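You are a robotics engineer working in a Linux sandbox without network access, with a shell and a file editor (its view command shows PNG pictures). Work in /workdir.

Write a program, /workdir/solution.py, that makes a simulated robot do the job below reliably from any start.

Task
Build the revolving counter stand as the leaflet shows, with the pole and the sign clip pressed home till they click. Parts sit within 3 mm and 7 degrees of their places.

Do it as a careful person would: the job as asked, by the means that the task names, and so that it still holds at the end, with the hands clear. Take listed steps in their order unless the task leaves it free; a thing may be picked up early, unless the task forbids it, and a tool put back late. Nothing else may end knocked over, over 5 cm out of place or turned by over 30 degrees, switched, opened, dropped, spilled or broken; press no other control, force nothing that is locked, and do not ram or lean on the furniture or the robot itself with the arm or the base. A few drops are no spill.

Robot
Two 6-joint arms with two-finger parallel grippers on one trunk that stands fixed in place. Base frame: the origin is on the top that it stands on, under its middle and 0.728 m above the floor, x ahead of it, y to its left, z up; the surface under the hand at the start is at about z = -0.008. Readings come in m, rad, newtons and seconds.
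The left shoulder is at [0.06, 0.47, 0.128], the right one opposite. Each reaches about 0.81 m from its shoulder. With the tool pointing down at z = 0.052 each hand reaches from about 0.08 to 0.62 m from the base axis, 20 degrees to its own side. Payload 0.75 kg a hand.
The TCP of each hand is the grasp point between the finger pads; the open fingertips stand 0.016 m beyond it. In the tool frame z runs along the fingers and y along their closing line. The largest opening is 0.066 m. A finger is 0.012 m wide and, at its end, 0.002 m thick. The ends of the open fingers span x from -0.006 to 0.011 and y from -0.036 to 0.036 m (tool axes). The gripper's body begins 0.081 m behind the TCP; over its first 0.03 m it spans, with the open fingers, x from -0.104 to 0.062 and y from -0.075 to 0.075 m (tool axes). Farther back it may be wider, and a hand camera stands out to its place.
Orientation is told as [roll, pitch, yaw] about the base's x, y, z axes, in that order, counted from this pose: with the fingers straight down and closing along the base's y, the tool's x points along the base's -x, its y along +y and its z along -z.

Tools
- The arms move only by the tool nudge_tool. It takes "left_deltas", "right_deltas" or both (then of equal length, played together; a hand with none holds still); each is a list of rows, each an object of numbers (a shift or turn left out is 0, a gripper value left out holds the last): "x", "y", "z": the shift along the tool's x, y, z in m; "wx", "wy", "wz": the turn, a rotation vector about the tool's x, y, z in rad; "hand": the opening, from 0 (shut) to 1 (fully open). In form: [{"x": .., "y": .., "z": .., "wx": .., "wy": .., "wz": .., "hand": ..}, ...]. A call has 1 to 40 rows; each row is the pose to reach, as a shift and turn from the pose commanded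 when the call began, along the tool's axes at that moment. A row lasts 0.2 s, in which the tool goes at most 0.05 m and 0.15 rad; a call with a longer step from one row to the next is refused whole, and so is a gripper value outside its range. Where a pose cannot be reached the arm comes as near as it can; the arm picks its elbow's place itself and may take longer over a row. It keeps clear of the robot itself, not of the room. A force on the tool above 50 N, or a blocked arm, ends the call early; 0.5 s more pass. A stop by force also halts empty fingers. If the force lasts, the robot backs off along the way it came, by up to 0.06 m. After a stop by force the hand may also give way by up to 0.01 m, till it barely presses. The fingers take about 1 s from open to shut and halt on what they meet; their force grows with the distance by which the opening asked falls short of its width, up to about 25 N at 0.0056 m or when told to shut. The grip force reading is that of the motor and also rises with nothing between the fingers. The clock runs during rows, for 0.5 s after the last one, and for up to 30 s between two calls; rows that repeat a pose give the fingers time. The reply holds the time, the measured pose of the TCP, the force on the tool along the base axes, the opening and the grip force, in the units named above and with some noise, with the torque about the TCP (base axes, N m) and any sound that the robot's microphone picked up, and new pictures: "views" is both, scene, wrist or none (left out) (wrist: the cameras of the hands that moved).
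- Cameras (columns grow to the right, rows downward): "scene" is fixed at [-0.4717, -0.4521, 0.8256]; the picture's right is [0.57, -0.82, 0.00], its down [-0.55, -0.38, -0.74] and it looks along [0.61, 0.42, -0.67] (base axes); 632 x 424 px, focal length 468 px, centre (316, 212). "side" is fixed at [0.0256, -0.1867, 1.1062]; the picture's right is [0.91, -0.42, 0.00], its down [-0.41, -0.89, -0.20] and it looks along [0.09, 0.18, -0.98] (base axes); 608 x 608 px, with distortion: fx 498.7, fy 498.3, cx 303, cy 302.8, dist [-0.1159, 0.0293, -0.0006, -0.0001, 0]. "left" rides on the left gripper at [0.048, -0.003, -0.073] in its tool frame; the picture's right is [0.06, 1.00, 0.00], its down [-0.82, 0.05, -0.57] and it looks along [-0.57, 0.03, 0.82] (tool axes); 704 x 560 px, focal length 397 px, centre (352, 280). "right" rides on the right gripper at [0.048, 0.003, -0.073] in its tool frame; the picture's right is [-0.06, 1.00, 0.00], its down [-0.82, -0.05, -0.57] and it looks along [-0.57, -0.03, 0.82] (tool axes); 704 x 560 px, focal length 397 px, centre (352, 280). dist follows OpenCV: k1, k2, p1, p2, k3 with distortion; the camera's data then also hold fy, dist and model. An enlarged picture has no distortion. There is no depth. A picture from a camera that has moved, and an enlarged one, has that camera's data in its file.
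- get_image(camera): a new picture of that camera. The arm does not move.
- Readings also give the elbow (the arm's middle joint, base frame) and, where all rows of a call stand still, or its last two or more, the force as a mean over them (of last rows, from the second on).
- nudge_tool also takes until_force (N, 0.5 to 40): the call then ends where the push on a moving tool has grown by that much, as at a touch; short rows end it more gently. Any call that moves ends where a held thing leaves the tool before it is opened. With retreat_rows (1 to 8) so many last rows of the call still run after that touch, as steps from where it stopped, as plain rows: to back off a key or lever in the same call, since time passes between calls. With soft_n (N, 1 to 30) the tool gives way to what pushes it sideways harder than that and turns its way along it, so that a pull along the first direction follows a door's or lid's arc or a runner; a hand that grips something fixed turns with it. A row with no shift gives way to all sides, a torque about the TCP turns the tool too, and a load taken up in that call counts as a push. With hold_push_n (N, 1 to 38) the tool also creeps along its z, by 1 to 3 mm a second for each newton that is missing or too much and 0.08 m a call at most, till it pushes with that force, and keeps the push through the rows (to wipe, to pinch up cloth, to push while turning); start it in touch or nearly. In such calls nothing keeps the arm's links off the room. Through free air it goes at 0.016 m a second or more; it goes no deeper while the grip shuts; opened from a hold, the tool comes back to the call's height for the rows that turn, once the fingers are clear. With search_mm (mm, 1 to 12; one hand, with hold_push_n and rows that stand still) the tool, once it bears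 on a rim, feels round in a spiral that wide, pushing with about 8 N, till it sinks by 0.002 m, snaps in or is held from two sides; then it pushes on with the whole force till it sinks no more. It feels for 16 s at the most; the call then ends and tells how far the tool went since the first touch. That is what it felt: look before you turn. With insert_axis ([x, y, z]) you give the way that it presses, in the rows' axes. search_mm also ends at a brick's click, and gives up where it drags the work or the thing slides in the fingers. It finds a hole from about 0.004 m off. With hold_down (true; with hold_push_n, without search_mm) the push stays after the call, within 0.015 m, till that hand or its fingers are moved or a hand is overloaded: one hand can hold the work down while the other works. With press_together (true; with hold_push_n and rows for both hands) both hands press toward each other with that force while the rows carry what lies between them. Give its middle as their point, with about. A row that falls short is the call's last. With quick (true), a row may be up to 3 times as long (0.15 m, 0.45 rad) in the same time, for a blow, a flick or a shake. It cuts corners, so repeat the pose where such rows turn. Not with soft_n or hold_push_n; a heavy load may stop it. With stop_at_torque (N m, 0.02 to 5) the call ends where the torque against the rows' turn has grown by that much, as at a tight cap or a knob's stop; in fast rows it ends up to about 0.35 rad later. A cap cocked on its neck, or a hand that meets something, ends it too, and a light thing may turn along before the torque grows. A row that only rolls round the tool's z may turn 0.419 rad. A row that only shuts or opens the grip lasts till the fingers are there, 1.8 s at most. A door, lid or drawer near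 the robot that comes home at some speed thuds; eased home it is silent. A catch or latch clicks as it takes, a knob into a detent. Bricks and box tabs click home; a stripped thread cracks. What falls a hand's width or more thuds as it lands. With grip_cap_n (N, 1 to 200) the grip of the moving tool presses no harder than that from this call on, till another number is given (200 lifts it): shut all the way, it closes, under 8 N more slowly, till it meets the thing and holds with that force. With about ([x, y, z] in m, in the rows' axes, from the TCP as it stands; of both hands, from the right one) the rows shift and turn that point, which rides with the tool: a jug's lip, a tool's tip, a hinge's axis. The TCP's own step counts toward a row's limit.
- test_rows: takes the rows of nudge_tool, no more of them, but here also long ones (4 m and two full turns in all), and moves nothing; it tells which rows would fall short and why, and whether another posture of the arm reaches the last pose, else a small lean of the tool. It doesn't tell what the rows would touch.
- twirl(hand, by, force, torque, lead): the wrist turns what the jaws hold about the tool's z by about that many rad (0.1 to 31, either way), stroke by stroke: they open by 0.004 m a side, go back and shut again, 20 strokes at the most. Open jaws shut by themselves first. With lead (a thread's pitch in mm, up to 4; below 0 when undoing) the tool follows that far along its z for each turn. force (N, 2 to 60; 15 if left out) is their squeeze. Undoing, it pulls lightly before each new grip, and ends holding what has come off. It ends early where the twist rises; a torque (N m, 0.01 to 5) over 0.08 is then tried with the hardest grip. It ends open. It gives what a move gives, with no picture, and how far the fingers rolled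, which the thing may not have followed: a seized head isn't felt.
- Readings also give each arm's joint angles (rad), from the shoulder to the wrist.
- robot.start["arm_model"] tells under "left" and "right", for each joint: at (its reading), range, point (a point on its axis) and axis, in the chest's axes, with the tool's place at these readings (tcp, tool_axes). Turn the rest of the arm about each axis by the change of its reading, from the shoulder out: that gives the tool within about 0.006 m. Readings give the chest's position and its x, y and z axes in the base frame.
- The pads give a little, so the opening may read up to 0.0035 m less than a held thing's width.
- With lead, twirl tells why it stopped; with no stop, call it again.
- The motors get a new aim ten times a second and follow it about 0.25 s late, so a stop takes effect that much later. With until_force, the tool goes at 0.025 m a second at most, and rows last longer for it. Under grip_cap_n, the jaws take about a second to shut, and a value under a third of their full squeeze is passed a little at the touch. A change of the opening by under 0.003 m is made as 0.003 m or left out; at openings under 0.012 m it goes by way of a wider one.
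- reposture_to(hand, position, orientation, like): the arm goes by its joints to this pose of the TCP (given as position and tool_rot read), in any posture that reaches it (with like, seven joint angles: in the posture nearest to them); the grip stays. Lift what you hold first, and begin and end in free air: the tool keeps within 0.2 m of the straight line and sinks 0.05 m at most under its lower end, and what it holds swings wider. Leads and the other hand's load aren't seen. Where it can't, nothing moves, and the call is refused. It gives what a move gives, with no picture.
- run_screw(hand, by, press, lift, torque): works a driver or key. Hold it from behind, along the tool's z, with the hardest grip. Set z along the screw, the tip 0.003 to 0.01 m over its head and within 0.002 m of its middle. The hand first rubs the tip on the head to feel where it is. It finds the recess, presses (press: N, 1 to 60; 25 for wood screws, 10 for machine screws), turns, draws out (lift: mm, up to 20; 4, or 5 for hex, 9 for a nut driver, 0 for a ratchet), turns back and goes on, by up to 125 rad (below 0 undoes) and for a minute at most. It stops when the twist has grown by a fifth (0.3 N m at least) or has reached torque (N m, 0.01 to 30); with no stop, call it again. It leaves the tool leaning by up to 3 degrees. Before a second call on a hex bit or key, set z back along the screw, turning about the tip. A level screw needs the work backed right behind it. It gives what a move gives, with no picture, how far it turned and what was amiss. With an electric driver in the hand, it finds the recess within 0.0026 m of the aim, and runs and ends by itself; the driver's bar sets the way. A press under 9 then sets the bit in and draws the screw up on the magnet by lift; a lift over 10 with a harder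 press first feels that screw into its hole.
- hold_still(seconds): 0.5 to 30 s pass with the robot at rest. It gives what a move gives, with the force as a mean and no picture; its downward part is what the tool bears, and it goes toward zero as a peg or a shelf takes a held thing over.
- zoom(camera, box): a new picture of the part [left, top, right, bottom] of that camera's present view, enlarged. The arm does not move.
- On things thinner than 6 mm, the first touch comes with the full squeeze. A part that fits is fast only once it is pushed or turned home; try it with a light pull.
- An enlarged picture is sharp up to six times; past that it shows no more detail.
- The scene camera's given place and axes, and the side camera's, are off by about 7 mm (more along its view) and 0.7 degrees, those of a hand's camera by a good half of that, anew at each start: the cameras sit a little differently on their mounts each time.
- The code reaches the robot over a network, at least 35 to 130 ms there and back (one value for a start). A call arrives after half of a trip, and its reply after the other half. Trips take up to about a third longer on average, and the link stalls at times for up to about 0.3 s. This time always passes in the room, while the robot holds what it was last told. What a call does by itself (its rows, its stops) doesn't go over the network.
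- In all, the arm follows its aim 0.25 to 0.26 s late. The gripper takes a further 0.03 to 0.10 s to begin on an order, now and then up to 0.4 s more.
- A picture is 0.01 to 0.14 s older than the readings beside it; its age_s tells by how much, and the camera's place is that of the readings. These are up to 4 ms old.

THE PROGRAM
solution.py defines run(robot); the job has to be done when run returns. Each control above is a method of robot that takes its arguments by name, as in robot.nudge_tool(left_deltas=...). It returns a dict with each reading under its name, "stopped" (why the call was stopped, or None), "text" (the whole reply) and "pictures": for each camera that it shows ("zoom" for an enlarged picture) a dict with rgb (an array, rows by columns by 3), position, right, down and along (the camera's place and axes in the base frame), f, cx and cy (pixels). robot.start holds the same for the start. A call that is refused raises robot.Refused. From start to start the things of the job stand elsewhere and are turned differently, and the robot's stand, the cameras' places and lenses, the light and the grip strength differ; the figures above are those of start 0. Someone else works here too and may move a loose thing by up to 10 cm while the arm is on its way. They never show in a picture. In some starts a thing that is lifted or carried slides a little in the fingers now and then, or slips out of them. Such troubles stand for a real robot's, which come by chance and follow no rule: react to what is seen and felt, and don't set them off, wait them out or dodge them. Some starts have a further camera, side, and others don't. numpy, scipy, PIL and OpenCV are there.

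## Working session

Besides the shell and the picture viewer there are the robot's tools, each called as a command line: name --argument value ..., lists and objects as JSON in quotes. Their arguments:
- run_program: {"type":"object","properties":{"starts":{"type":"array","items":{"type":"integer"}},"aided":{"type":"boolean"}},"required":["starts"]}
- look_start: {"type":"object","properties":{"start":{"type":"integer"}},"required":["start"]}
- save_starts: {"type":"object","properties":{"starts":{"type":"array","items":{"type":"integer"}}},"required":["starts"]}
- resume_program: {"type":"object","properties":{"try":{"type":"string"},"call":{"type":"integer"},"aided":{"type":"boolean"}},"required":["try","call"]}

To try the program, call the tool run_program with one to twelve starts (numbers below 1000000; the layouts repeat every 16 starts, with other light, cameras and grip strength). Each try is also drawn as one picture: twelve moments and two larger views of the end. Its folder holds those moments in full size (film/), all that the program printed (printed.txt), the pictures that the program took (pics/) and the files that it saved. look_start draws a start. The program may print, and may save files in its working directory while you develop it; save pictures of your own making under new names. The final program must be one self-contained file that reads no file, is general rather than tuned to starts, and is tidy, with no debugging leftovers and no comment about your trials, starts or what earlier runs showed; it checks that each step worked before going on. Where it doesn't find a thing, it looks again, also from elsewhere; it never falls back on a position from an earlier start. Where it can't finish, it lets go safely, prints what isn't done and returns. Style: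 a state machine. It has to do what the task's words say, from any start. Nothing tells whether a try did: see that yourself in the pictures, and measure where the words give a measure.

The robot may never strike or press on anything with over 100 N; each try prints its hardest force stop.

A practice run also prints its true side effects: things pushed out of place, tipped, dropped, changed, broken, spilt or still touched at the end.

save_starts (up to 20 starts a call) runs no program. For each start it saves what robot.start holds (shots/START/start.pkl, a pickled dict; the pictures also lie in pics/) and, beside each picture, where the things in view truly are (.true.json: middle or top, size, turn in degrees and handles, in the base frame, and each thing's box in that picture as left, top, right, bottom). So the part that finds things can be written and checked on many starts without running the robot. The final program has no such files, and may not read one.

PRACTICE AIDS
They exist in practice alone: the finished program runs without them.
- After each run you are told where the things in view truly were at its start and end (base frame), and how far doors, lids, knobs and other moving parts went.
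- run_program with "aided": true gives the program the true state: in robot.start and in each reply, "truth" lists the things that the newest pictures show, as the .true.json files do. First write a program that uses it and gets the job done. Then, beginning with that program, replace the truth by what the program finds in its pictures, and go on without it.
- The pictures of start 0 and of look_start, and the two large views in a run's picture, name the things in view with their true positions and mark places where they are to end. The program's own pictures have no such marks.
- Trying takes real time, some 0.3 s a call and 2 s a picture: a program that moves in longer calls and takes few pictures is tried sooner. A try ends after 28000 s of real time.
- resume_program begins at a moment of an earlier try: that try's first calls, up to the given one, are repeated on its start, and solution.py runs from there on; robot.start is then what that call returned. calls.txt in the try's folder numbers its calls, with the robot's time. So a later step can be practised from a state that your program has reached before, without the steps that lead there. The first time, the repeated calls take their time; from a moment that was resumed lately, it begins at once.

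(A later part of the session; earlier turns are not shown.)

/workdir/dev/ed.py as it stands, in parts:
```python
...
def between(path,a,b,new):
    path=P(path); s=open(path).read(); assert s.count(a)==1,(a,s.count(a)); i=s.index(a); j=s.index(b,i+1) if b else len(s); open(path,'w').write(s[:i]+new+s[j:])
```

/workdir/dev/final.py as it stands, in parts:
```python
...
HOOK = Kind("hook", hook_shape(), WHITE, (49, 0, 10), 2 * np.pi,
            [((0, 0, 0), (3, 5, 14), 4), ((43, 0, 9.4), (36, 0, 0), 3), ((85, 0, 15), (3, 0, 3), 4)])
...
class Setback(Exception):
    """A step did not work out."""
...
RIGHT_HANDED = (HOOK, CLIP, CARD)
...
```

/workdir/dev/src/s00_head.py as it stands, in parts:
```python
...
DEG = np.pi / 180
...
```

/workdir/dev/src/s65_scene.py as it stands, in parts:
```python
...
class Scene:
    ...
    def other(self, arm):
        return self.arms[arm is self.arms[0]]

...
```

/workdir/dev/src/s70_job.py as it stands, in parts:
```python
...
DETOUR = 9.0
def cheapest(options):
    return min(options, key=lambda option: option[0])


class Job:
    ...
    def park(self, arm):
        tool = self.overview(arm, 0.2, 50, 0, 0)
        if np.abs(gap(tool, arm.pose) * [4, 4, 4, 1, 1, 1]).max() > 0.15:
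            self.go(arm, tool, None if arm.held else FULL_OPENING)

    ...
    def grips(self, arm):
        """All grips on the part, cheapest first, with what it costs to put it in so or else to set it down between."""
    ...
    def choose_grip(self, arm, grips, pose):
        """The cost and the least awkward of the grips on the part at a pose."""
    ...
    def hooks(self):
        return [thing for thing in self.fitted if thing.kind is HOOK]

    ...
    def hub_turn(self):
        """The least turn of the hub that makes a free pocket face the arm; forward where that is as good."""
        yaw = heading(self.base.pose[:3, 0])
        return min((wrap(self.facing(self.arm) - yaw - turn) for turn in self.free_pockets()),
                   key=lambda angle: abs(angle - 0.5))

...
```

```bash
cd /workdir/dev && cat src/s00_head.py src/s20_parts.py src/s60_plan.py
```

```text
"""Build the revolving counter stand: pole, bearing ring, hub, four hooks, sign clip and sign card."""

from collections import namedtuple
from itertools import product

import cv2
import numpy as np
from scipy.spatial.transform import Rotation

MM = 0.001
DEG = np.pi / 180
EX, EY, EZ = np.eye(3)
TOOL_DOWN = np.diag([-1.0, 1.0, -1.0])


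# ---------------------------------------------------------------- geometry

def unit(v):
    return v / (np.linalg.norm(v, axis=-1, keepdims=True) + 1e-12)


def rot(vector):
    return cv2.Rodrigues(np.asarray(vector, float))[0]


def rotvec(matrix):
    return Rotation.from_matrix(matrix).as_rotvec()


def frame(rotation=None, position=(0, 0, 0)):
    pose = np.eye(4)
    if rotation is not None:
        pose[:3, :3] = rotation
    pose[:3, 3] = position
    return pose


def upright(position, yaw=0.0):
    return frame(rot(EZ * yaw), position)


def inv(pose):
    return frame(pose[:3, :3].T, -pose[:3, :3].T @ pose[:3, 3])


def apply(pose, points):
    return np.asarray(points) @ pose[:3, :3].T + pose[:3, 3]


def shifted(pose, shift):
    return frame(pose[:3, :3], pose[:3, 3] + shift)


def stepped(pose, step):
    """The pose shifted by step[:3] and turned about its own origin by step[3:], both in the parent's axes."""
    return frame(rot(step[3:6]) @ pose[:3, :3], pose[:3, 3] + step[:3])


def gap(pose, origin):
    """The step that takes origin to pose."""
    return np.r_[pose[:3, 3] - origin[:3, 3], rotvec(pose[:3, :3] @ origin[:3, :3].T)]


def wrap(angle, period=2 * np.pi):
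    return (angle + period / 2) % period - period / 2


def heading(vector):
    return float(np.arctan2(vector[1], vector[0]))


def flat(angle):
    return np.array([np.cos(angle), np.sin(angle), 0.0])


def angle_between(a, b):
    return float(np.arctan2(np.linalg.norm(np.cross(a, b)), np.dot(a, b)))


def turn_onto(a, b):
    """The smallest rotation that takes direction a to direction b."""
    return rot(unit(np.cross(a, b)) * angle_between(a, b))


def tool_axes(azimuth, tilt):
    """Fingers closing level, pointing down and leaning by tilt toward the azimuth."""
    return rot(EZ * azimuth) @ rot(-EY * tilt) @ TOOL_DOWN


def spread(shift, turn):
    """A covariance of a step from its standard deviations in millimetres and degrees."""
    return np.diag(np.r_[np.ones(3) * shift * MM, np.ones(3) * turn * DEG] ** 2)


def turned_spread(cov, rotation):
    both = np.kron(np.eye(2), rotation)
    return both @ cov @ both.T


def carried_spread(cov, offset):
    """The covariance of the step at an offset from the point that it is given for."""
    lever = np.eye(6)
    lever[:3, 3:] = np.cross(np.eye(3), offset).T
    return lever @ cov @ lever.T


def gauge(axes, shift, turn):
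    """The matrix that measures a step in units of tolerances, given in millimetres and degrees along the axes."""
    return np.kron(np.eye(2), axes.T) / np.r_[np.ones(3) * shift * MM, np.ones(3) * turn * DEG][:, None]


# ---------------------------------------------------------------- the parts, in millimetres at nominal size

UP, DOWN, OUT, IN = (0, 1), (0, -1), (1, 0), (-1, 0)
BOSS_TOP, SPIGOT, SHOULDER, POLE_TOP = 50.0, 32.0, 170.0, 250.0
RING_HEIGHT, HUB_HEIGHT, POCKET, TANG = 12.0, 26.0, 21.2, 17.8
CLIP_BORE, SLOT_FLOOR, CLIP_TOP = 16.0, 22.4, 37.2
CARD_HEIGHT, STRIPE = 66.0, 58.0


def foot_shape():
    shape = Shape()
    shape.circle(85, 11, (0.2, 1), OUT, 2, DARK, 72)
    shape.circle(85, 0, DOWN, OUT, 0, DARK, 72)
    shape.prism((0, 0, 0), (0, 0, 11), 85)
    shape.circle(8.6, BOSS_TOP, UP, IN, 0, PLAIN, 48)
    shape.circle(17.2, BOSS_TOP, UP, OUT, 1.2, PLAIN, 36, 0.6)
    shape.circle(17.3, 28, OUT, (0.3, 1), 0, PLAIN, 36, 0.4)
    shape.rod((0, 0, 28), (0, 0, BOSS_TOP), 17.2, PLAIN)
    return shape


def pole_shape():
    shape = Shape()
    shape.rod((0, 0, 2.5), (0, 0, SPIGOT), 8, METAL)
    shape.rod((0, 0, SPIGOT), (0, 0, SHOULDER), 10, PLAIN, 5, 0.5)
    shape.rod((0, 0, SHOULDER), (0, 0, POLE_TOP - 2.5), 7, PLAIN, 3, 0.7)
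    shape.circle(8, 2.2, (1, -0.8), OUT, 0, METAL, 36)
    shape.circle(10, SPIGOT, DOWN, OUT, 0, METAL, 36, 0.5)
    shape.circle(10, SHOULDER, UP, OUT, 0, PLAIN, 36)
    shape.circle(5.2, POLE_TOP, UP, (1, 0.6), 0, PLAIN, 36)
    return shape


def ring_shape():
    shape = Shape()
    shape.circle(16, RING_HEIGHT, UP, OUT, 0, WHITE)
    shape.circle(16, 0, DOWN, OUT, 0, WHITE)
    shape.circle(7.45, RING_HEIGHT, UP, IN, 0, WHITE, 24)
    shape.rod((0, 0, 0), (0, 0, RING_HEIGHT), 16, WHITE)
    return shape


def hub_shape():
    shape, pocket = Shape(), Shape()
    shape.circle(7.45, HUB_HEIGHT, UP, IN, 0, RED, 24)
    shape.prism((0, 0, 0), (0, 0, HUB_HEIGHT), 15)
    pocket.box((12, -10.4, 0), (28.5, 10.4, HUB_HEIGHT), 0.75, RED, skip=[(0, -1)])
    pocket.mouth((16.8, -7.43), (25.55, 7.43), HUB_HEIGHT, 0.75, RED)
    for k in range(4):
        shape.join(pocket, upright((0, 0, 0), k * np.pi / 2))
    return shape


def hook_shape():
    shape, cap = Shape(), Shape()
    bend, tip = np.array([79, 0, 9.4]), np.array([90.2, 0, 19.4])
    shape.box((-7.05, -9, 0), (7.05, 9, 18), 1.5, DARK)
    shape.box((-3.95, -6.95, -TANG), (3.95, 6.95, 0), 0.9, DARK, skip=[(2, 1)])
    shape.rod((8, 0, 9.4), bend - 2 * EX, 2.22, WHITE, 3)
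    shape.rod(bend + 2 * unit(tip - bend), tip, 2.22, WHITE, 1.5)
    cap.circle(2.22, 0, UP, OUT, 0, WHITE, 12)
    return shape.join(cap, frame(turn_onto(EZ, tip - bend), tip * MM))


def clip_shape():
    shape = Shape()
    shape.circle(12.42, 20.3, UP, OUT, 1.5, RED)
    shape.circle(12.42, 0, DOWN, OUT, 0, RED)
    shape.circle(8.3, 0, DOWN, (-1, -1), 0, RED)
    shape.rod((0, 0, 0), (0, 0, 20.3), 12.42, RED)
    shape.box((-22, -5.5, 19.6), (22, 5.5, CLIP_TOP), 0.8, RED, skip=[(2, 1)])
    shape.solids.pop()
    shape.block((-22, -5.5, 19.6), (22, 5.5, SLOT_FLOOR), 0.45)
    for low, high in ((1.52, 5.5), (-5.5, -1.52)):
        cheek = Shape()
        cheek.box((-22, low, SLOT_FLOOR), (22, high, CLIP_TOP), 0.8, RED, skip=[(2, -1)])
        cheek.samples = cheek.samples[(np.abs(cheek.samples[:, 5]) < 0.5) | (np.abs(cheek.samples[:, 1]) < 3.5 * MM)]
        shape.join(cheek)
    return shape


def card_shape():
    shape = Shape()
    shape.box((-55, -1.26, 0), (55, 1.26, CARD_HEIGHT), 0.1, YELLOW, 3)
    shape.samples[shape.samples[:, 2] > STRIPE * MM, 14] = PLAIN
    for side in (-1, 1):
        shape.edge((-53, side * 1.26, STRIPE), (53, side * 1.26, STRIPE), EY * side, EY * side, 0, PLAIN, 3)
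        for z, face in ((0, -EZ), (CARD_HEIGHT, EZ)):
            shape.edge((side * 55, -0.6, z), (side * 55, 0.6, z), EX * side, face, 0, YELLOW, 0.4, 0.7)
    return shape


def block_shape():
    shape = Shape()
    shape.box((-24, -24, 0), (24, 24, 35), 0.8, WOOD)
    return shape


def finger_shape(opening):
    """The edges of both fingers that the hand's own camera sees against the room, and the fingers' bulk."""
    shape = Shape()
    for side in (-1, 1):
        inner = opening / MM / 2 + 0.15

        def corner(near, outer, back):
            return np.array([8.38 + 0.205 * back if near else -1.52 - 0.352 * back,
                             side * (inner + (1.84 + 0.425 * back if outer else 0.095 * back)), 16 - back])

        faces = np.array([[0, -side, -0.095], [0, side, 0.425], [1, 0, 0.205], [-1, 0, 0.352], [0, 0, 1]])
        inward, outward, near, far, _ = unit(faces)
        shape.edge(corner(1, 1, 0.5), corner(1, 1, 30), near, outward, 0, DARK, 1)
        shape.edge(corner(0, 0, 0.5), corner(0, 0, 40), far, inward, 0, DARK, 1.5)
        shape.edge(corner(0, 0, 0), corner(1, 0, 0), EZ, inward, 0, DARK, 0.7)
        shape.screens.append((faces, (np.sum(faces * [corner(0, 0, 0), corner(0, 1, 0), corner(1, 0, 0),
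                                                      corner(0, 0, 0), corner(0, 0, 0)], 1) + 0.8) * MM))
        carrier = Shape()
        carrier.block((-25, min(side * (inner + 9), side * (inner + 75)), -90),
                      (19, max(side * (inner + 9), side * (inner + 75)), -38))
        carrier.block((-104, min(0, side * 75), -200), (62, max(0, side * 75), -84))
        shape.screens += carrier.solids
    return shape


class Kind:
    """What is known of one sort of thing.

    paint, mark: the colour to look for, and the point in the middle of that colour
    period: the turn about its z after which it looks the same, 0 for any turn
    bulk: rounded boxes that enclose it, as (centre, half sizes, radius)
    """

    def __init__(self, name, shape, paint, mark, period, bulk):
        self.name, self.shape, self.paint, self.mark, self.period = name, shape, paint, np.array(mark) * MM, period
        self.bulk = [(np.array(centre) * MM, np.array(half) * MM, radius * MM) for centre, half, radius in bulk]
        self.size = np.linalg.norm(np.ptp(shape.samples[:, :3], axis=0))


FOOT = Kind("foot", foot_shape(), DARK, (0, 0, 18), 0,
            [((0, 0, 0), (72, 30, 0), 14), ((0, 0, 0), (30, 72, 0), 14), ((0, 0, 0), (55, 55, 0), 14),
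             ((0, 0, 12), (25, 25, 0), 14), ((0, 0, 30), (0, 0, 8), 19)])
POLE = Kind("pole", pole_shape(), PLAIN, (0, 0, 125), 0, [((0, 0, 125), (0, 0, 116), 10)])
RING = Kind("bearing ring", ring_shape(), WHITE, (0, 0, 9), 0, [((0, 0, 6), (9, 9, 0), 7)])
HUB = Kind("hub", hub_shape(), RED, (0, 0, 18), np.pi / 2,
           [((0, 0, 13), (25, 7, 9), 4), ((0, 0, 13), (7, 25, 9), 4)])
HOOK = Kind("hook", hook_shape(), WHITE, (49, 0, 10), 2 * np.pi,
            [((0, 0, 0), (3, 5, 14), 4), ((43, 0, 9.4), (36, 0, 0), 3), ((85, 0, 15), (3, 0, 3), 4)])
CLIP = Kind("sign clip", clip_shape(), RED, (0, 0, 24), np.pi,
            [((0, 0, 10), (5, 5, 3), 8), ((0, 0, 28), (18, 1, 5), 5)])
CARD = Kind("sign card", card_shape(), YELLOW, (0, 0, 36), np.pi, [((0, 0, 33), (53, 0, 31), 2.5)])
BLOCK = Kind("pole's block", block_shape(), WOOD, (0, 0, 27), np.pi / 2, [((0, 0, 17), (23, 23, 17), 2)])


# ---------------------------------------------------------------- keeping clear

def lump(pose, centre, half, radius):
    """A rounded box as an obstacle."""
    return pose[:3, :3], apply(pose, centre), np.array(half, float), radius


def bar(a, b, radius):
    a, b = np.array(a, float), np.array(b, float)
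    return lump(frame(turn_onto(EZ, b - a), (a + b) / 2), (0, 0, 0), EZ * np.linalg.norm(b - a) / 2, radius)


def hand_balls(opening):
    """Balls (x, y, z, radius) that enclose the gripper in the tool's frame."""
    balls = [(0, 0, -200, 42), (0, 0, -165, 38), (0, 0, -130, 38), (-78, 0, -108, 33), (-42, 0, -115, 33),
             (51, 0, -80, 14), (32, 0, -100, 24), (0, 50, -100, 28), (0, -50, -100, 28)]
    for back, radius in ((76, 24), (50, 17), (30, 12), (15, 8), (4, 5)):
        balls += [(3.4 - 0.07 * back, side * (opening / MM / 2 + 1 + 0.26 * back), 16 - back, radius)
                  for side in (-1, 1)]
    return np.array(balls) * MM


def load_balls(kind, local, scale):
    """Balls that enclose a held thing, in the tool's frame."""
    balls = []
    for centre, half, radius in kind.bulk:
        spans = [np.linspace(-h, h, 1 + int(np.ceil(2 * h / 0.024))) if h > 0.004 else [0] for h in half]
        points = centre + np.stack(np.meshgrid(*spans), -1).reshape(-1, 3)
        balls.append(np.c_[apply(local, points * scale), np.full(len(points), radius + 0.002)])
    return np.vstack(balls)


def arm_balls(chain, postures, balls):
    """The centres of the balls of the arm's links and of the given ones on the tool, and all their radii."""
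    axes, elbow, wrist, tcp = chain.links(postures)
    links = [elbow + (wrist - elbow) * share for share in (0, 0.2, 0.4, 0.6, 0.8)]
    centres = np.concatenate([np.stack(links, -2), tcp[..., None, :] + balls[:, :3] @ np.swapaxes(axes[5], -1, -2)], -2)
    return centres, np.r_[0.05, 0.04, 0.035, 0.04, 0.04, balls[:, 3]]


class Space:
    """The room as one arm has to keep clear of it, with given balls on its tool."""

    def __init__(self, chain, balls, obstacles, floor):
        self.chain, self.balls, self.obstacles, self.floor = chain, balls, obstacles, floor

    def clearance(self, postures):
        centres, radii = arm_balls(self.chain, np.asarray(postures), self.balls)
        least = centres[..., 2] - self.floor
        for axes, centre, half, radius in self.obstacles:
            beyond = np.maximum(np.abs((centres - centre) @ axes) - half, 0)
            least = np.minimum(least, np.sqrt(np.einsum("...i,...i", beyond, beyond)) - radius)
        return (least - radii).min(-1)

    def route(self, start, goal, random, margin=0.025):
        """Postures to pass on a clear way to the goal: the shortest of many tried, with up to two corners."""
        ends = np.clip(self.clearance([start, goal]) - 0.003, None, margin)
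        weights = np.array([0.4, 0.4, 0.35, 0.1, 0.15, 0.05])

        def shortfall(routes, samples):
            shares = np.linspace(0, 1, samples)[:, None]
            postures = routes[:, :-1, None] * (1 - shares) + routes[:, 1:, None] * shares
            needed = np.minimum(ends[0] + 0.25 * np.linalg.norm((postures - start) * weights, axis=-1),
                                ends[1] + 0.25 * np.linalg.norm((postures - goal) * weights, axis=-1))
            return (np.minimum(needed, margin) - self.clearance(postures)).max((1, 2))

        for shares, width in (([], 0), ([0.5], 0.2), ([0.25, 0.75], 0.2), ([0.15, 0.85], 0.35), ([0.1, 0.9], 0.6)):
            count = 400 if shares else 1
            corners = (start + np.outer(shares, goal - start)
                       + random.standard_normal((count, len(shares), 6)) * width * [0.8, 1, 1, 0.5, 0.8, 0.5])
            corners = np.clip(corners, np.maximum(self.chain.low + 0.08, [-9, -9, 0.6, -9, -9, -9]),
                              self.chain.high - 0.08)
            routes = np.concatenate([np.tile(start, (count, 1, 1)), corners, np.tile(goal, (count, 1, 1))], 1)
            routes = routes[np.argsort(np.linalg.norm(np.diff(routes, axis=1) * weights, axis=2).sum(1))]
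            for batch in np.array_split(routes, 1 + count // 50):
                for route in batch[shortfall(batch, 7) < 0]:
                    if shortfall(route[None], 60)[0] < 0:
                        return route[1:]
        raise Setback("no clear way was found")
```

```bash
cd /workdir/dev && cat src/s55_arm.py src/s40_chain.py; cat debug.py
```

```text
# ---------------------------------------------------------------- driving a soft arm

FULL_OPENING = 0.066
SLIP = np.array([2.6, 4.0, 4.5, 7.5, 6.0, 4.5]) * 1e-3
SCATTER = np.array([1.2, 2.0, 2.0, 2.0, 2.2, 2.0]) * 1e-3
STIFFNESS = np.array([270.0, 270.0, 230.0, 70.0, 110.0, 35.0])
PLAY = np.array([1.0, 1.2, 1.2, 2.0, 2.0, 2.5]) * 1e-3


class Setback(Exception):
    """A step did not work out."""


class Link:
    """The robot's controls, with refusals turned into setbacks; notes when something is heard to click."""

    def __init__(self, robot):
        self.robot, self.start, self.clicked = robot, robot.start, False

    def call(self, control, **arguments):
        try:
            reply = getattr(self.robot, control)(**arguments)
        except self.robot.Refused as refusal:
            raise Setback(f"{control} was refused: {refusal}") from None
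        self.clicked |= any(sound in str(reply.get("heard")) for sound in ("click", "snap"))
        return reply


class Arm:
    """One arm. Postures are the links' true angles: the motors' readings plus errors that the filter learns."""

    def __init__(self, link, side, belief):
        self.link, self.side, self.belief, self.chain = link, side, belief, Chain(link.start, side)
        self.slot, self.terms = belief.enrol(self, 18), np.zeros((3, 6))
        belief.reset(self.slot, np.diag(np.r_[np.full(6, 1.8 * DEG), np.array([0, 1.5, 1.5, 12, 12, 0]) * 1e-3,
                                              PLAY] ** 2))
        self.motors = self.command = self.held = self.kind = None
        self.learned, self.synchronised = np.zeros((3, 6)), False
        self.read(link.start)
        self.camera = Camera(self)

    # the arm as a member of the filter

    def errors(self, q):
        return self.terms[0] + self.terms[1] * self.chain.weight_torque(q) + self.terms[2]

    def correct(self, change):
        self.terms = self.terms + change.reshape(3, 6)

    @property
    def posture(self):
        return self.motors + self.errors(self.motors)

    @property
    def pose(self):
        return self.chain.pose(self.posture)

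    def motion(self, point):
        slope, jacobian = np.zeros((6, len(self.belief.cov))), self.chain.jacobian(self.posture, point)
        slope[:, self.slot] = np.hstack([jacobian, jacobian * self.chain.weight_torque(self.motors), jacobian])
        return slope

    def loosen(self, times, kept=1.0):
        """Allow for new errors of the joints, and forget a share of the old ones."""
        play, cov = slice(self.slot.stop - 6, self.slot.stop), self.belief.cov
        self.terms = self.terms * [[1], [1], [kept]]
        cov[play, :] *= kept
        cov[:, play] *= kept
        cov[play, play] += np.diag(PLAY * times) ** 2

    def read(self, reply):
        """Take in a reply: the coarse joint readings are refined by the finer reading of the tool's pose."""
        side = self.side
        q = np.array(reply[side + "_joint angles"])[self.chain.slots] * self.chain.signs
        told = frame(Rotation.from_euler("xyz", reply[side + "_tool_rot"]).as_matrix() @ TOOL_DOWN,
                     reply[side + "_position"])
        pose, trust = self.chain.pose(q), np.array([5, 5, 5, 0.5, 0.5, 0.5]) ** 2
        jacobian = self.chain.jacobian(q, pose[:3, 3])
        q = q + np.linalg.solve(jacobian.T * trust @ jacobian + np.eye(6), jacobian.T * trust @ gap(told, pose))
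        if self.motors is not None:
            kept = np.exp(-np.abs(q - self.motors).sum() / 1.5)
            self.loosen(np.sqrt(1 - kept ** 2), kept)
        self.motors, self.opening = q, reply[side + "_width"]
        self.force = np.array(reply[side + "_contact_force"])

    # moving

    def lag(self, q, way):
        """How far a motor's aim must lead for it to come to rest at q, moving the given way (or not at all)."""
        torque = self.chain.weight_torque(q)
        sag = np.array([0, -2.86, -1.47, -7.5, -2.6, 0]) * torque
        friction = np.array([2.9, 7.55, 6.24, 2.6, 5.4, 3.7]) + np.array([0, 1.37, 0.4, 0, 0, 0]) * np.abs(torque)
        return (sag + way * friction) * 1e-3 + self.learned[way.astype(int), np.arange(6)]

    def synchronise(self):
        """Give the motors an aim that is known, right where the arm stands."""
        command = self.motors + self.lag(self.motors, np.zeros(6))
        pose, like = self.chain.pose(command), np.zeros(7)
        like[self.chain.slots] = command * self.chain.signs
        turn = Rotation.from_matrix(pose[:3, :3] @ TOOL_DOWN).as_euler("xyz")
        self.read(self.link.call("reposture_to", hand=self.side, position=pose[:3, 3].tolist(),
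                                 orientation=turn.tolist(), like=like.tolist()))
        self.command, self.synchronised = command, True

    def send(self, commands, opening=None):
        """Play aims for the motors, one a row, with rows put in where a step would be too long."""
        queue = []
        for before, after in zip([self.command] + list(commands), commands):
            step = gap(self.chain.pose(after), self.chain.pose(before))
            count = int(max(np.linalg.norm(step[:3]) / 0.045, np.linalg.norm(step[3:]) / 0.135)) + 1
            queue += list(np.linspace(before, after, count + 1)[1:])
        while queue:
            origin, rows = inv(self.chain.pose(self.command)), []
            while queue and len(rows) < 40:
                step = gap(origin @ self.chain.pose(queue[0]), np.eye(4))
                if np.linalg.norm(step[3:]) > 2.8:
                    break
                rows.append(dict(zip(("x", "y", "z", "wx", "wy", "wz"), step.tolist())))
                if opening is not None:
                    rows[-1]["hand"] = min(opening / FULL_OPENING, 1.0)
                last = queue.pop(0)
            reply = self.link.call("nudge_tool", **{self.side + "_deltas": rows})
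            self.read(reply)
            self.command = last
            if reply["stopped"] or "out of reach" in reply["text"] or np.abs(last - self.motors).max() > 0.5:
                self.command, self.synchronised = self.motors, False
                if "now the measured one" not in reply["text"]:
                    self.synchronise()
                raise Setback(f"the {self.side} arm was {reply['stopped'] or 'short of its aim'}")

    def learn(self, way, before):
        rest = self.command - self.motors - self.lag(self.motors, way)
        stuck = np.abs(self.motors - before) < 1.2e-3
        change = np.clip(np.where(stuck, way * 1e-3, 0.3 * rest), -2e-3, 2e-3) * np.abs(way)
        self.learned[way.astype(int), np.arange(6)] += change
        self.learned[1:] = np.clip(self.learned[1:], -8e-3, 8e-3)
        self.learned[0] = self.learned[1:].mean(0)

    def follow(self, postures, opening=None, free=True):
        """Go through postures, one a row, leading each joint by its friction."""
        before = anchor = self.motors
        way, commands = np.zeros(6), []
        for posture in postures:
            q = posture - self.errors(posture - self.terms[0])
            going = (np.abs(q - anchor) > 0.6 * SLIP) | ((q - anchor) * way > 0)
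            way, anchor = np.where(going, np.sign(q - anchor), way), np.where(going, q, anchor)
            commands.append(anchor + self.lag(q, way))
        self.send(commands, opening)
        if free:
            self.learn(way * (np.abs(anchor - before) > 3 * SLIP), before)

    def travel(self, corners, opening=None, pace=0.032):
        """Go through postures along straight lines in the joints, easing in and out."""
        if not self.synchronised:
            self.synchronise()
        corners = [self.posture] + list(corners)
        dense = np.vstack([np.linspace(a, b, 25)[:-1] for a, b in zip(corners, corners[1:])] + [corners[-1]])
        steps = np.diff(dense, axis=0)
        axes, _, _, tcp = self.chain.links(dense)
        turns = np.linalg.norm(np.diff(axes[5], axis=0), axis=(1, 2)) / np.sqrt(2)
        effort = np.max([np.linalg.norm(np.diff(tcp, axis=0), axis=1) / pace, turns / 0.12,
                         np.abs(steps).max(1) / 0.16], 0)
        clock = np.r_[0, np.cumsum(effort + 1e-9)]
        count = int(clock[-1]) + 3
        rate = np.minimum(np.minimum(np.arange(count) + 1, count - np.arange(count)), 3)
        times = np.cumsum(rate) / rate.sum() * clock[-1]
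        self.follow(np.array([np.interp(times, clock, column) for column in dense.T]).T, opening)

    def reach(self, poses, near=None):
        """The postures within the joints' stops that come nearest to tool poses in a row."""
        return np.clip(self.chain.solve_path(poses, near), self.chain.low + self.terms[0] + 0.03,
                       self.chain.high + self.terms[0] - 0.03)

    def glide(self, goal, pace=0.012, free=True):
        """Take the tool to a pose along a straight line."""
        start = self.pose
        step = gap(goal, start)
        count = int(max(np.linalg.norm(step[:3]) / pace, np.linalg.norm(step[3:]) / 0.1)) + 1
        poses = [stepped(start, step * k / count) for k in range(1, count + 1)]
        self.follow(self.reach(poses, self.posture), free=free)

    def miss(self, goal, point):
        """The step that a point on the tool, and the tool's turn, still have to make."""
        pose = self.pose
        return np.r_[apply(goal, point) - apply(pose, point), rotvec(goal[:3, :3] @ pose[:3, :3].T)]

    def nudge(self, goal, point, tolerance, push=0.0, free=True):
        """One small step toward a pose. Joints break loose in jumps, so only those move that are worth the risk."""
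        q, where = self.motors, apply(self.pose, point)
        jacobian = self.chain.jacobian(self.posture, where)
        scaled, miss = tolerance @ jacobian, tolerance @ self.miss(goal, point)
        best, lowest = None, np.inf
        for code in range(1, 64):
            chosen = np.array([code >> k & 1 for k in range(6)], bool)
            step, loose = np.zeros(6), chosen.copy()
            while loose.any():
                step[loose] = 0
                step[loose] = np.linalg.solve(scaled[:, loose].T @ scaled[:, loose] + 900 * np.eye(loose.sum()),
                                              scaled[:, loose].T @ (miss - scaled @ step))
                k = np.argmin(np.where(loose, np.abs(step) / SLIP, np.inf))
                if abs(step[k]) >= SLIP[k]:
                    break
                step[k], loose[k] = np.copysign(SLIP[k], step[k]), False
            cost = np.sum((miss - scaled @ step) ** 2) + 0.5 * np.sum((scaled * SCATTER * chosen) ** 2)
            if cost < lowest:
                best, lowest = step, cost
        load = jacobian[:3].T @ (-EZ * push) / STIFFNESS
        way = np.sign(np.where((best == 0) & (np.abs(load) > SLIP), load, best))
        self.send([q + best + self.lag(q + best, way) + load])
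        if free:
            self.learn(way, q)

    def settle(self, goal, point, tolerance, tries=8):
        """Nudge until the pose is met within the tolerances, which widen a little with each try."""
        for k in range(tries):
            if np.abs(tolerance @ self.miss(goal, point)).max() < 1 + 0.6 * k / tries:
                return
            self.nudge(goal, point, tolerance)

    def fingers(self, opening):
        self.send([self.command], opening)


# ---------------------------------------------------------------- kinematics

def spin(axis, angles):
    """Rotations about the y (1) or z (2) axis, for any array of angles."""
    i, j = (axis + 1) % 3, (axis + 2) % 3
    result = np.zeros(np.shape(angles) + (3, 3))
    result[..., axis, axis] = 1
    result[..., i, i] = result[..., j, j] = np.cos(angles)
    result[..., j, i] = np.sin(angles)
    result[..., i, j] = -result[..., j, i]
    return result


class Chain:
    """An arm with a turning base, shoulder, elbow and three-axis wrist; stretched straight up at zero angles."""

    AXES = (2, 1, 1, 2, 1, 2)

    def __init__(self, start, side):
        model = start["arm_model"][side]
        self.slots = [k for k, axis in enumerate(model["axis"]) if np.any(axis)]
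        axis, point, at, limits = (np.array(model[key])[self.slots] for key in ("axis", "point", "at", "range"))
        forearm, hand = point[4] - point[2], np.array(model["tcp"]) - point[4]
        self.signs = np.sign([axis[0] @ EZ, 1, 1, axis[3] @ forearm, 1, axis[5] @ hand])
        self.low, self.high = np.sort(limits * self.signs[:, None], 1).T
        self.shoulder = point[1] + np.round(start["chest position"], 3)
        self.upper = (spin(2, self.signs[0] * at[0]) @ spin(1, at[1])).T @ (point[2] - point[1]) * [1, 0, 1]
        self.forearm, self.hand = np.linalg.norm(forearm), np.linalg.norm(hand)

    def links(self, q):
        """The axes of the six links, and the elbow, the wrist and the TCP; q may be an array of postures."""
        axes = [spin(2, q[..., 0])]
        for k in range(1, 6):
            axes.append(axes[-1] @ spin(self.AXES[k], q[..., k]))
        elbow = self.shoulder + axes[1] @ self.upper
        wrist = elbow + axes[2][..., 2] * self.forearm
        return axes, elbow, wrist, wrist + axes[5][..., 2] * self.hand

    def pose(self, q):
        axes, _, _, tcp = self.links(q)
        return frame(axes[5], tcp)

    def joints(self, q):
        """The direction of each joint's axis and a point on it."""
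        axes, elbow, wrist, _ = self.links(q)
        return (np.array([a[:, k] for a, k in zip(axes, self.AXES)]),
                np.array([self.shoulder, self.shoulder, elbow, wrist, wrist, wrist]))

    def jacobian(self, q, point):
        axes, origins = self.joints(q)
        return np.vstack([np.cross(axes, point - origins).T, axes.T])

    def weight_torque(self, q):
        """Roughly the torque of the arm's own weight about each joint."""
        axes, origins = self.joints(q)
        centres = ((origins[1] + origins[2]) / 2, (origins[2] + origins[3]) / 2, origins[3] + 0.35 * self.hand * axes[5])
        torque = np.zeros(6)
        for centre, weight, joints in zip(centres, (8.0, 8.0, 11.0), (2, 3, 5)):
            torque[:joints] += np.sum(np.cross(centre - origins, -weight * EZ) * axes, 1)[:joints]
        return torque

    def solve(self, pose, near=None):
        """The elbow-up posture that comes nearest to a tool pose, its wrist bent like that of near."""
        wrist = pose[:3, 3] - pose[:3, 2] * self.hand - self.shoulder
        upper, offset = np.linalg.norm(self.upper), np.arctan2(self.upper[0], self.upper[2])
        bend = np.arccos(np.clip((wrist @ wrist - upper ** 2 - self.forearm ** 2) / (2 * upper * self.forearm), -1, 0.97))
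        lean = np.arctan2(np.hypot(*wrist[:2]), wrist[2]) - np.arctan2(self.forearm * np.sin(bend),
                                                                      upper + self.forearm * np.cos(bend))
        q = np.array([heading(wrist), lean - offset, bend + offset, 0, 0, 0])
        rest = (spin(2, q[0]) @ spin(1, q[1] + q[2])).T @ pose[:3, :3]
        q[3:] = heading(rest[:, 2]), np.arccos(np.clip(rest[2, 2], -1, 1)), np.arctan2(rest[2, 1], -rest[2, 0])
        flipped = np.r_[q[:3], wrap(q[3] + np.pi), -q[4], wrap(q[5] + np.pi)]
        return min(q, flipped, key=lambda each: np.linalg.norm(each[3:] - (EY if near is None else near[3:])))

    def solve_path(self, poses, near=None):
        """Postures for tool poses in a row."""
        return np.array([near := self.solve(pose, near) for pose in poses])

    def slack(self, postures, offsets):
        """The least angle left to a joint's stop or a straight wrist, or the like of it to a stretched arm."""
        span = np.linalg.norm(self.links(postures)[2] - self.shoulder, axis=-1).max()
        return min((postures - offsets - self.low).min(), (self.high - postures + offsets).min(),
                   np.abs(postures[:, 4]).min() - 0.15, (np.linalg.norm(self.upper) + self.forearm - span - 0.008) / 0.12)


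# ================================================================ DEV LAYER
import pickle, time, traceback, sys
np.set_printoptions(precision=4, suppress=True, linewidth=220)
import os
DEV = dict(files={}, verbose=os.environ.get('V'), fits=[], seen=[], n=0, log=[], truth=None, out=None, calls=0, scene=None, sights=[], moves=[], t0=time.time())
def say(*a):
    if DEV['out'] is None: DEV['out'] = open('log.txt', 'w')
    print('[%3d]' % DEV['calls'], *a, file=DEV['out'], flush=True)
def mm(v): return np.round(np.asarray(v) * 1e3, 1)
def dg(v): return np.round(np.degrees(v), 1)
class Spy:
    def __init__(self, robot): self.robot, self.start, self.Refused = robot, robot.start, robot.Refused
    def __getattr__(self, name):
        def call(**kw):
            r = getattr(self.robot, name)(**kw); DEV['calls'] += 1
            if r.get('truth'):
                DEV['truth'] = r['truth']; names = {e['name'] for e in r['truth']}
                DEV['seen'] = [e for e in DEV['seen'] if e['name'] not in names or (e['name'] == 'display hook' and min(np.linalg.norm(np.subtract(e['centre'], f['centre'])) for f in r['truth']) > 0.02)] + list(r['truth'])
            keep = dict(r)
            keep['pictures'] = {k: {**p, 'rgb': 'c%03d.png' % DEV['calls']} for k, p in r.get('pictures', {}).items()}
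            for k, p in r.get('pictures', {}).items():
                DEV['files'][id(p['rgb'])] = 'c%03d.png' % DEV['calls']
                if not DEV.get('replay'): cv2.imwrite('c%03d.png' % DEV['calls'], p['rgb'][..., ::-1])
            DEV['log'].append((name, kw, keep))
            if r.get('heard'): say('HEARD', r['heard'])
            if 'out of reach' in r['text']: say('SHORT', [l[:200] for l in r['text'].splitlines() if 'out of reach' in l])
            if r.get('stopped'): say('STOPPED', r['stopped'])
            for line in r['text'].splitlines():
                if not line.startswith(('time', 'left', 'right', 'chest', 'heard', 'stopped', 'stops so')) and name == 'nudge_tool' and line.strip(): say('TEXT', line[:200])
            return r
        return call
def paint(view, shape, pose, scale, screens, im, col):
    t = Trace(view, shape, pose, scale, screens)
    for u in t.pixels: cv2.circle(im, (int(u[0] * 16), int(u[1] * 16)), 16, col, -1, cv2.LINE_AA, 4)
    return t
_locate = locate
def locate(view, shape, guess, scale, cov, screens=()):
    fit = _locate(view, shape, guess, scale, cov, screens); DEV['fit'] = (fit, guess, screens); DEV['view'] = view
    if not hasattr(view, 'png'): view.png = DEV['files'].get(id(view.rgb))
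    if not hasattr(view, 'im'):
        DEV['n'] += 1; view.im = view.rgb[..., ::-1].copy(); view.name = 'v%03d.jpg' % DEV['n']
    fit.shape, fit.screens, fit.view = shape, screens, view; DEV['fits'].append(fit)
    return fit
def show(fit):
    view, shape, scale, screens = fit.view, fit.shape, fit.scale, fit.screens
    t = paint(view, shape, fit.pose, scale, screens, view.im, (0, 255, 255) if fit.share > 0.7 else (255, 255, 0) if fit.share > 0.5 else (255, 0, 255))
    if len(t.pixels): cv2.putText(view.im, '%.2f' % fit.share, tuple(int(v) for v in t.pixels.max(0)), 0, 0.45, (255, 255, 255), 1)
    cv2.imwrite(view.name, view.im, [cv2.IMWRITE_JPEG_QUALITY, 92])
_update = Belief.update
def update(self, node, camera, fit):
    s = self.surprise(node, camera, fit); ref = camera.parent or DEV['scene'].table; before = DEV.get('before', {}).get(camera.name, inv(ref.pose) @ node.pose)
    _update(self, node, camera, fit); after = inv(ref.pose) @ node.pose; e = gap(after, before)
    line = ('  ', fit.view.name[:4], camera.name[0], (node.kind.name if node.kind else 'fingers').ljust(12), 'share %.2f n %3d surprise %.1f' % (fit.share, fit.count, s), 'moved', mm(e[:3]), dg(e[3:]), 'off', versus(node) if node.kind else '')
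    if 'trial' in DEV: DEV['trial'].append((fit, line))
    else: show(fit); say(*line)
Belief.update = update
_absorb = Scene.absorb
def absorb(self, cam, view, thing, least):
    m, good = _absorb(self, cam, view, thing, least); fit = DEV['fit'][0]
    if not good and m is not None: DEV['trial'].append((fit, ('  ', view.name[:4], cam.name[0], thing.kind.name, 'REJECTED share %.2f merit %.2f n %d/%d' % (fit.share, m, fit.count, fit.unhidden))))
    return m, good
Scene.absorb = absorb
_save, _restore = Belief.save, Belief.restore
def save(self):
    r = _save(self)
    if 'trial' in DEV: DEV['trials'].append((r, DEV['trial'])); DEV['trial'] = []
    return r
def restore(self, r): DEV['restored'] = r; _restore(self, r)
Belief.save, Belief.restore = save, restore
_sight = Scene.sight
def sight(self, views, thing, *a, **k):
    DEV.update(fits=[], trial=[], trials=[], before={c.name: inv(c.parent.pose) @ thing.pose for c, _ in views}); ok = _sight(self, views, thing, *a, **k); T = DEV['trials'][1:]; del DEV['trial'], DEV['before']
    sh = [np.mean([f.share for f, _ in t]) if t else 0 for _, t in T]
    i = next(i for i, (r, _) in enumerate(T) if r is DEV['restored']) if ok else int(np.argmax(sh))
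    for fit, line in T[i][1]: show(fit); say(*line)
    if (i or not ok) and T[i][1]: say('      ', 'TRIAL' if ok else 'NOT SEEN', thing.kind.name, i, 'of', len(T), np.round(sh[:3], 2), 'max %.2f' % max(sh))
    return ok
Scene.sight = sight
_overlap = Scene.overlap
def overlap(self, view, kind, fit, *a):
    o = _overlap(self, view, kind, fit, *a); DEV.get('verbose') and say('   v%03d' % DEV['n'], 'candidate', kind.name, 'share %.2f overlap %.2f' % (fit.share, o), 'px', view.project(fit.pose[:3, 3]).round()); return o
Scene.overlap = overlap
_patches = Scene.patches
def patches(self, arm, view):
    r = _patches(self, arm, view); o = (view.rgb[..., ::-1] * 0.35).astype(np.uint8); o[r[2]] = (0, 90, 0)
    for k, c in ((DARK, (120, 0, 0)), (WOOD, (0, 110, 160)), (WHITE, (255, 255, 255)), (RED, (0, 0, 255)), (YELLOW, (0, 255, 255))): o[(r[3][..., k] > 0.3) & r[0]] = c
    o[~r[1]] //= 2
    if not hasattr(view, 'im'): DEV['n'] += 1; view.im = view.rgb[..., ::-1].copy(); view.name = 'v%03d.jpg' % DEV['n']
    cv2.imwrite('p' + view.name[1:], o); return r
Scene.patches = patches
_settle = Arm.settle
def settle(self, goal, point, tolerance, *a, **k):
    c = DEV['calls']; m0 = self.miss(goal, point); r = _settle(self, goal, point, tolerance, *a, **k); m = self.miss(goal, point)
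    say('   settle', DEV['calls'] - c, 'from', mm(m0[:3]), 'to', mm(m[:3]), dg(m[3:])); return r
Arm.settle = settle
_learn = Arm.learn
def learn(self, way, before):
    DEV['moves'].append((self.side, way.copy(), before, self.motors, self.command, self.chain.weight_torque(self.motors), self.lag(self.motors, way))); _learn(self, way, before)
Arm.learn = learn
def freeze(job, path):
    names = {id(v): k for k, v in globals().items() if isinstance(v, Kind) or (isinstance(v, type) and v.__module__ == __name__)}
    names.update({id(v): 'M:' + k.name for k, v in METHODS.items()})
    class Pk(pickle.Pickler):
        def persistent_id(s, o):
            if isinstance(o, Spy) or o is job.link.start or (isinstance(o, np.ndarray) and o.size > 200000): return 'none'
            return names.get(id(o))
    with open(path, 'wb') as f: Pk(f, 2).dump(job)
def thaw(path):
    class Un(pickle.Unpickler):
        def persistent_load(s, k): return None if k == 'none' else next(v for q, v in METHODS.items() if q.name == k[2:]) if k[:2] == 'M:' else globals()[k]
    return Un(open(path, 'rb')).load()
def traced(name):
    f = getattr(Job, name)
    def g(self, *a, **k):
        DEV['job'] = self; say('==', name, self.part.kind.name if self.part else '')
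        if name in ('approach', 'carry', 'recover', 'turn_hub', 'finish'): freeze(self, 'job%03d.pkl' % DEV['calls'])
        return f(self, *a, **k)
    setattr(Job, name, g)
for name in 'change_grip set_down turn_hub approach grasp lift carry enter lower press release check finish recover find give_up'.split():
    if hasattr(Job, name): traced(name)
_nudge = Arm.nudge
def nudge(self, goal, point, tolerance, push=0.0, free=True):
    m0 = self.miss(goal, point); _nudge(self, goal, point, tolerance, push, free); m = self.miss(goal, point)
    if not free: say('   nudge', push or '', 'to', mm(m[:3]), dg(m[3:]), 'h', mm(DEV['job'].height()), 'F', self.force.round())
Arm.nudge = nudge
_fingers = Arm.fingers
def fingers(self, opening): _fingers(self, opening); say('   fingers', mm(opening), '->', mm(self.opening))
Arm.fingers = fingers
_glide = Arm.glide
def glide(self, goal, *a, **k): _glide(self, goal, *a, **k); m = self.miss(goal, FINGERTIP); say('   glide miss', mm(m[:3]), dg(m[3:]), 'F', self.force)
Arm.glide = glide
_init = Scene.__init__
def init(self, robot): DEV['scene'] = self; _init(self, robot)
Scene.__init__ = init
def report():
    sc = DEV['scene']
    say('scale %.4f +- %.4f table' % (sc.belief.scale, np.sqrt(sc.belief.cov[0, 0])), mm(sc.table.pose[2, 3]))
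    for a in sc.arms: say(a.side, 'offsets', dg(a.terms[0]), 'flex', mm(a.terms[1]), 'learned', mm(a.learned[1]), mm(a.learned[2]))
    for t in sc.things: say(t.kind.name.ljust(12), mm(t.pose[:3, 3]), 'yaw', dg(heading(t.pose[:3, 0])), 'tilt', dg(t.pose[:2, 2]), 'off', versus(t))
    for ax, c, h, r in sc.leaflet:
        foot = c - ax @ (h * [1, 0, 1]); e = [e for e in DEV['seen'] if e['name'] == 'leaflet']
        if e:
            e = e[0]; n = flat(e['yaw'] * DEG + np.pi / 2); t = e['centre'] - n * e['size'][1] / 2
            say('leaflet off', mm([(foot - t) @ n, (foot - t) @ np.cross(EZ, n)]), 'dyaw', dg(heading(ax[:, 0]) - heading(n)), 'dwidth', mm(2 * h[1] - 0.02 - e['size'][0]))
NAMES = {'foot': ('cast stand foot', 25, 0), 'bearing ring': ('bearing ring', 6, 0), 'hub': ('hook hub', 13, 0), 'hook': ('display hook', 1.6, 42.3), 'sign card': ('sign card', 32.9, 0),
         'pole': ('stand pole', 125, 0), 'sign clip': ('sign clip', 18.6, 0), "pole's block": ('stand pole', 130, 0)}
def versus(t):
    name, z, x = NAMES[t.kind.name]; c = apply(t.pose, np.array([x, 0, z]) * MM * t.belief.scale)
    d = [c - e['centre'] for e in DEV['seen'] if e['name'] == name]
    return mm(min(d, key=np.linalg.norm)) if d else None
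_print = print
def print(*a, **k):
    if 'file' in k: return _print(*a, **k)
    say('PRINT', *a); _print(('[%d] ' % DEV['calls'] + ' '.join(map(str, a)))[:130])
_run = run
def run(robot):
    try: _run(Spy(robot))
    except Exception: say(traceback.format_exc()); print(traceback.format_exc().splitlines()[-1][:150])
    report(); say('real %.0f s, cpu %.0f s' % (time.time() - DEV['t0'], time.process_time()))
    if not DEV.get('replay'): pickle.dump((robot.start, DEV['log'], DEV['moves']), open('rec.pkl', 'wb'))
```

```bash
cd /workdir/dev && cat > e11.py <<'EOF'
from ed import *
between(70, "        options = []\n        for arm in scene.arms[::-1] if kind in RIGHT_HANDED else scene.arms:", "    # the states: fitting one part", '''        self.arm = scene.arms[kind in RIGHT_HANDED]
        return self.choose_hand

    def choose_hand(self):
        """Choose the grip, with the other hand if the usual one would find it hard."""
        scene, options = self.scene, []
        for arm in (self.arm, scene.other(self.arm)):
            self.park(scene.other(arm))
            options.append((*self.choose_grip(arm, self.grips(arm), self.part.pose), arm))
            easy = options[0][0] < DETOUR
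            if self.part.kind is HOOK and self.hooks() and self.part.parent is not self.base:
                if abs(self.hub_turn()) > (30 if easy else 10) * DEG:
                    return self.turn_hub
            if easy:
                break
        cost, grip, arm = cheapest(options)
        if cost == np.inf:
            raise Setback(f"the {self.part.kind.name} is out of reach")
        self.arm, self.grip = arm, grip
        self.park(scene.other(arm))
        return self.approach

''')
EOF
cat ed.py; python3 e11.py; sed -n 338,375p src/s70_job.py
```

```text
import os
def P(p):
    import glob
    return glob.glob(f'/workdir/dev/src/s{p}_*.py')[0] if isinstance(p,int) or p=='00' else p
def sub(path, old, new, count=1):
    path=P(path); s=open(path).read()
    assert s.count(old)>=1,(path,old)
    if count==1: assert s.count(old)==1,(path,old,s.count(old))
    open(path,'w').write(s.replace(old,new))
def between(path,a,b,new):
    path=P(path); s=open(path).read(); assert s.count(a)==1,(a,s.count(a)); i=s.index(a); j=s.index(b,i+1) if b else len(s); open(path,'w').write(s[:i]+new+s[j:])
        if self.arm and self.arm.held:
            self.park(scene.other(self.arm))
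            return self.carry
        kind = STEPS[len(self.fitted)]
        self.method, self.base = METHODS[kind], scene.of(METHODS[kind].base)[0]
        self.part = max((thing for thing in scene.of(kind) if thing not in self.fitted),
                        key=lambda each: (each.parent is self.base, each.pose[1, 3]))
        self.arm = scene.arms[kind in RIGHT_HANDED]
        return self.choose_hand

    def choose_hand(self):
        """Choose the grip, with the other hand if the usual one would find it hard."""
        scene, options = self.scene, []
        for arm in (self.arm, scene.other(self.arm)):
            self.park(scene.other(arm))
            options.append((*self.choose_grip(arm, self.grips(arm), self.part.pose), arm))
            easy = options[0][0] < DETOUR
            if self.part.kind is HOOK and self.hooks() and self.part.parent is not self.base:
                if abs(self.hub_turn()) > (30 if easy else 10) * DEG:
                    return self.turn_hub
            if easy:
                break
        cost, grip, arm = cheapest(options)
        if cost == np.inf:
            raise Setback(f"the {self.part.kind.name} is out of reach")
        self.arm, self.grip = arm, grip
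        self.park(scene.other(arm))
        return self.approach

    # the states: fitting one part

    def turn_hub(self):
        """Push a fitted hook round with the shut fingers, till a free pocket faces the arm."""
        scene, arm, hub = self.scene, self.arm, self.base
        space = scene.space(arm, 0.0, self.hooks())
        _, hook, tilt = cheapest([(self.awkwardness(arm, space, self.pushing(hook, tilt)) + 2 * tilt, hook, tilt)
                                  for hook, tilt in product(self.hooks(), np.array([20, 32, 42, 52]) * DEG)])
        self.go(arm, self.pushing(hook, tilt)[0], 0.0)
```

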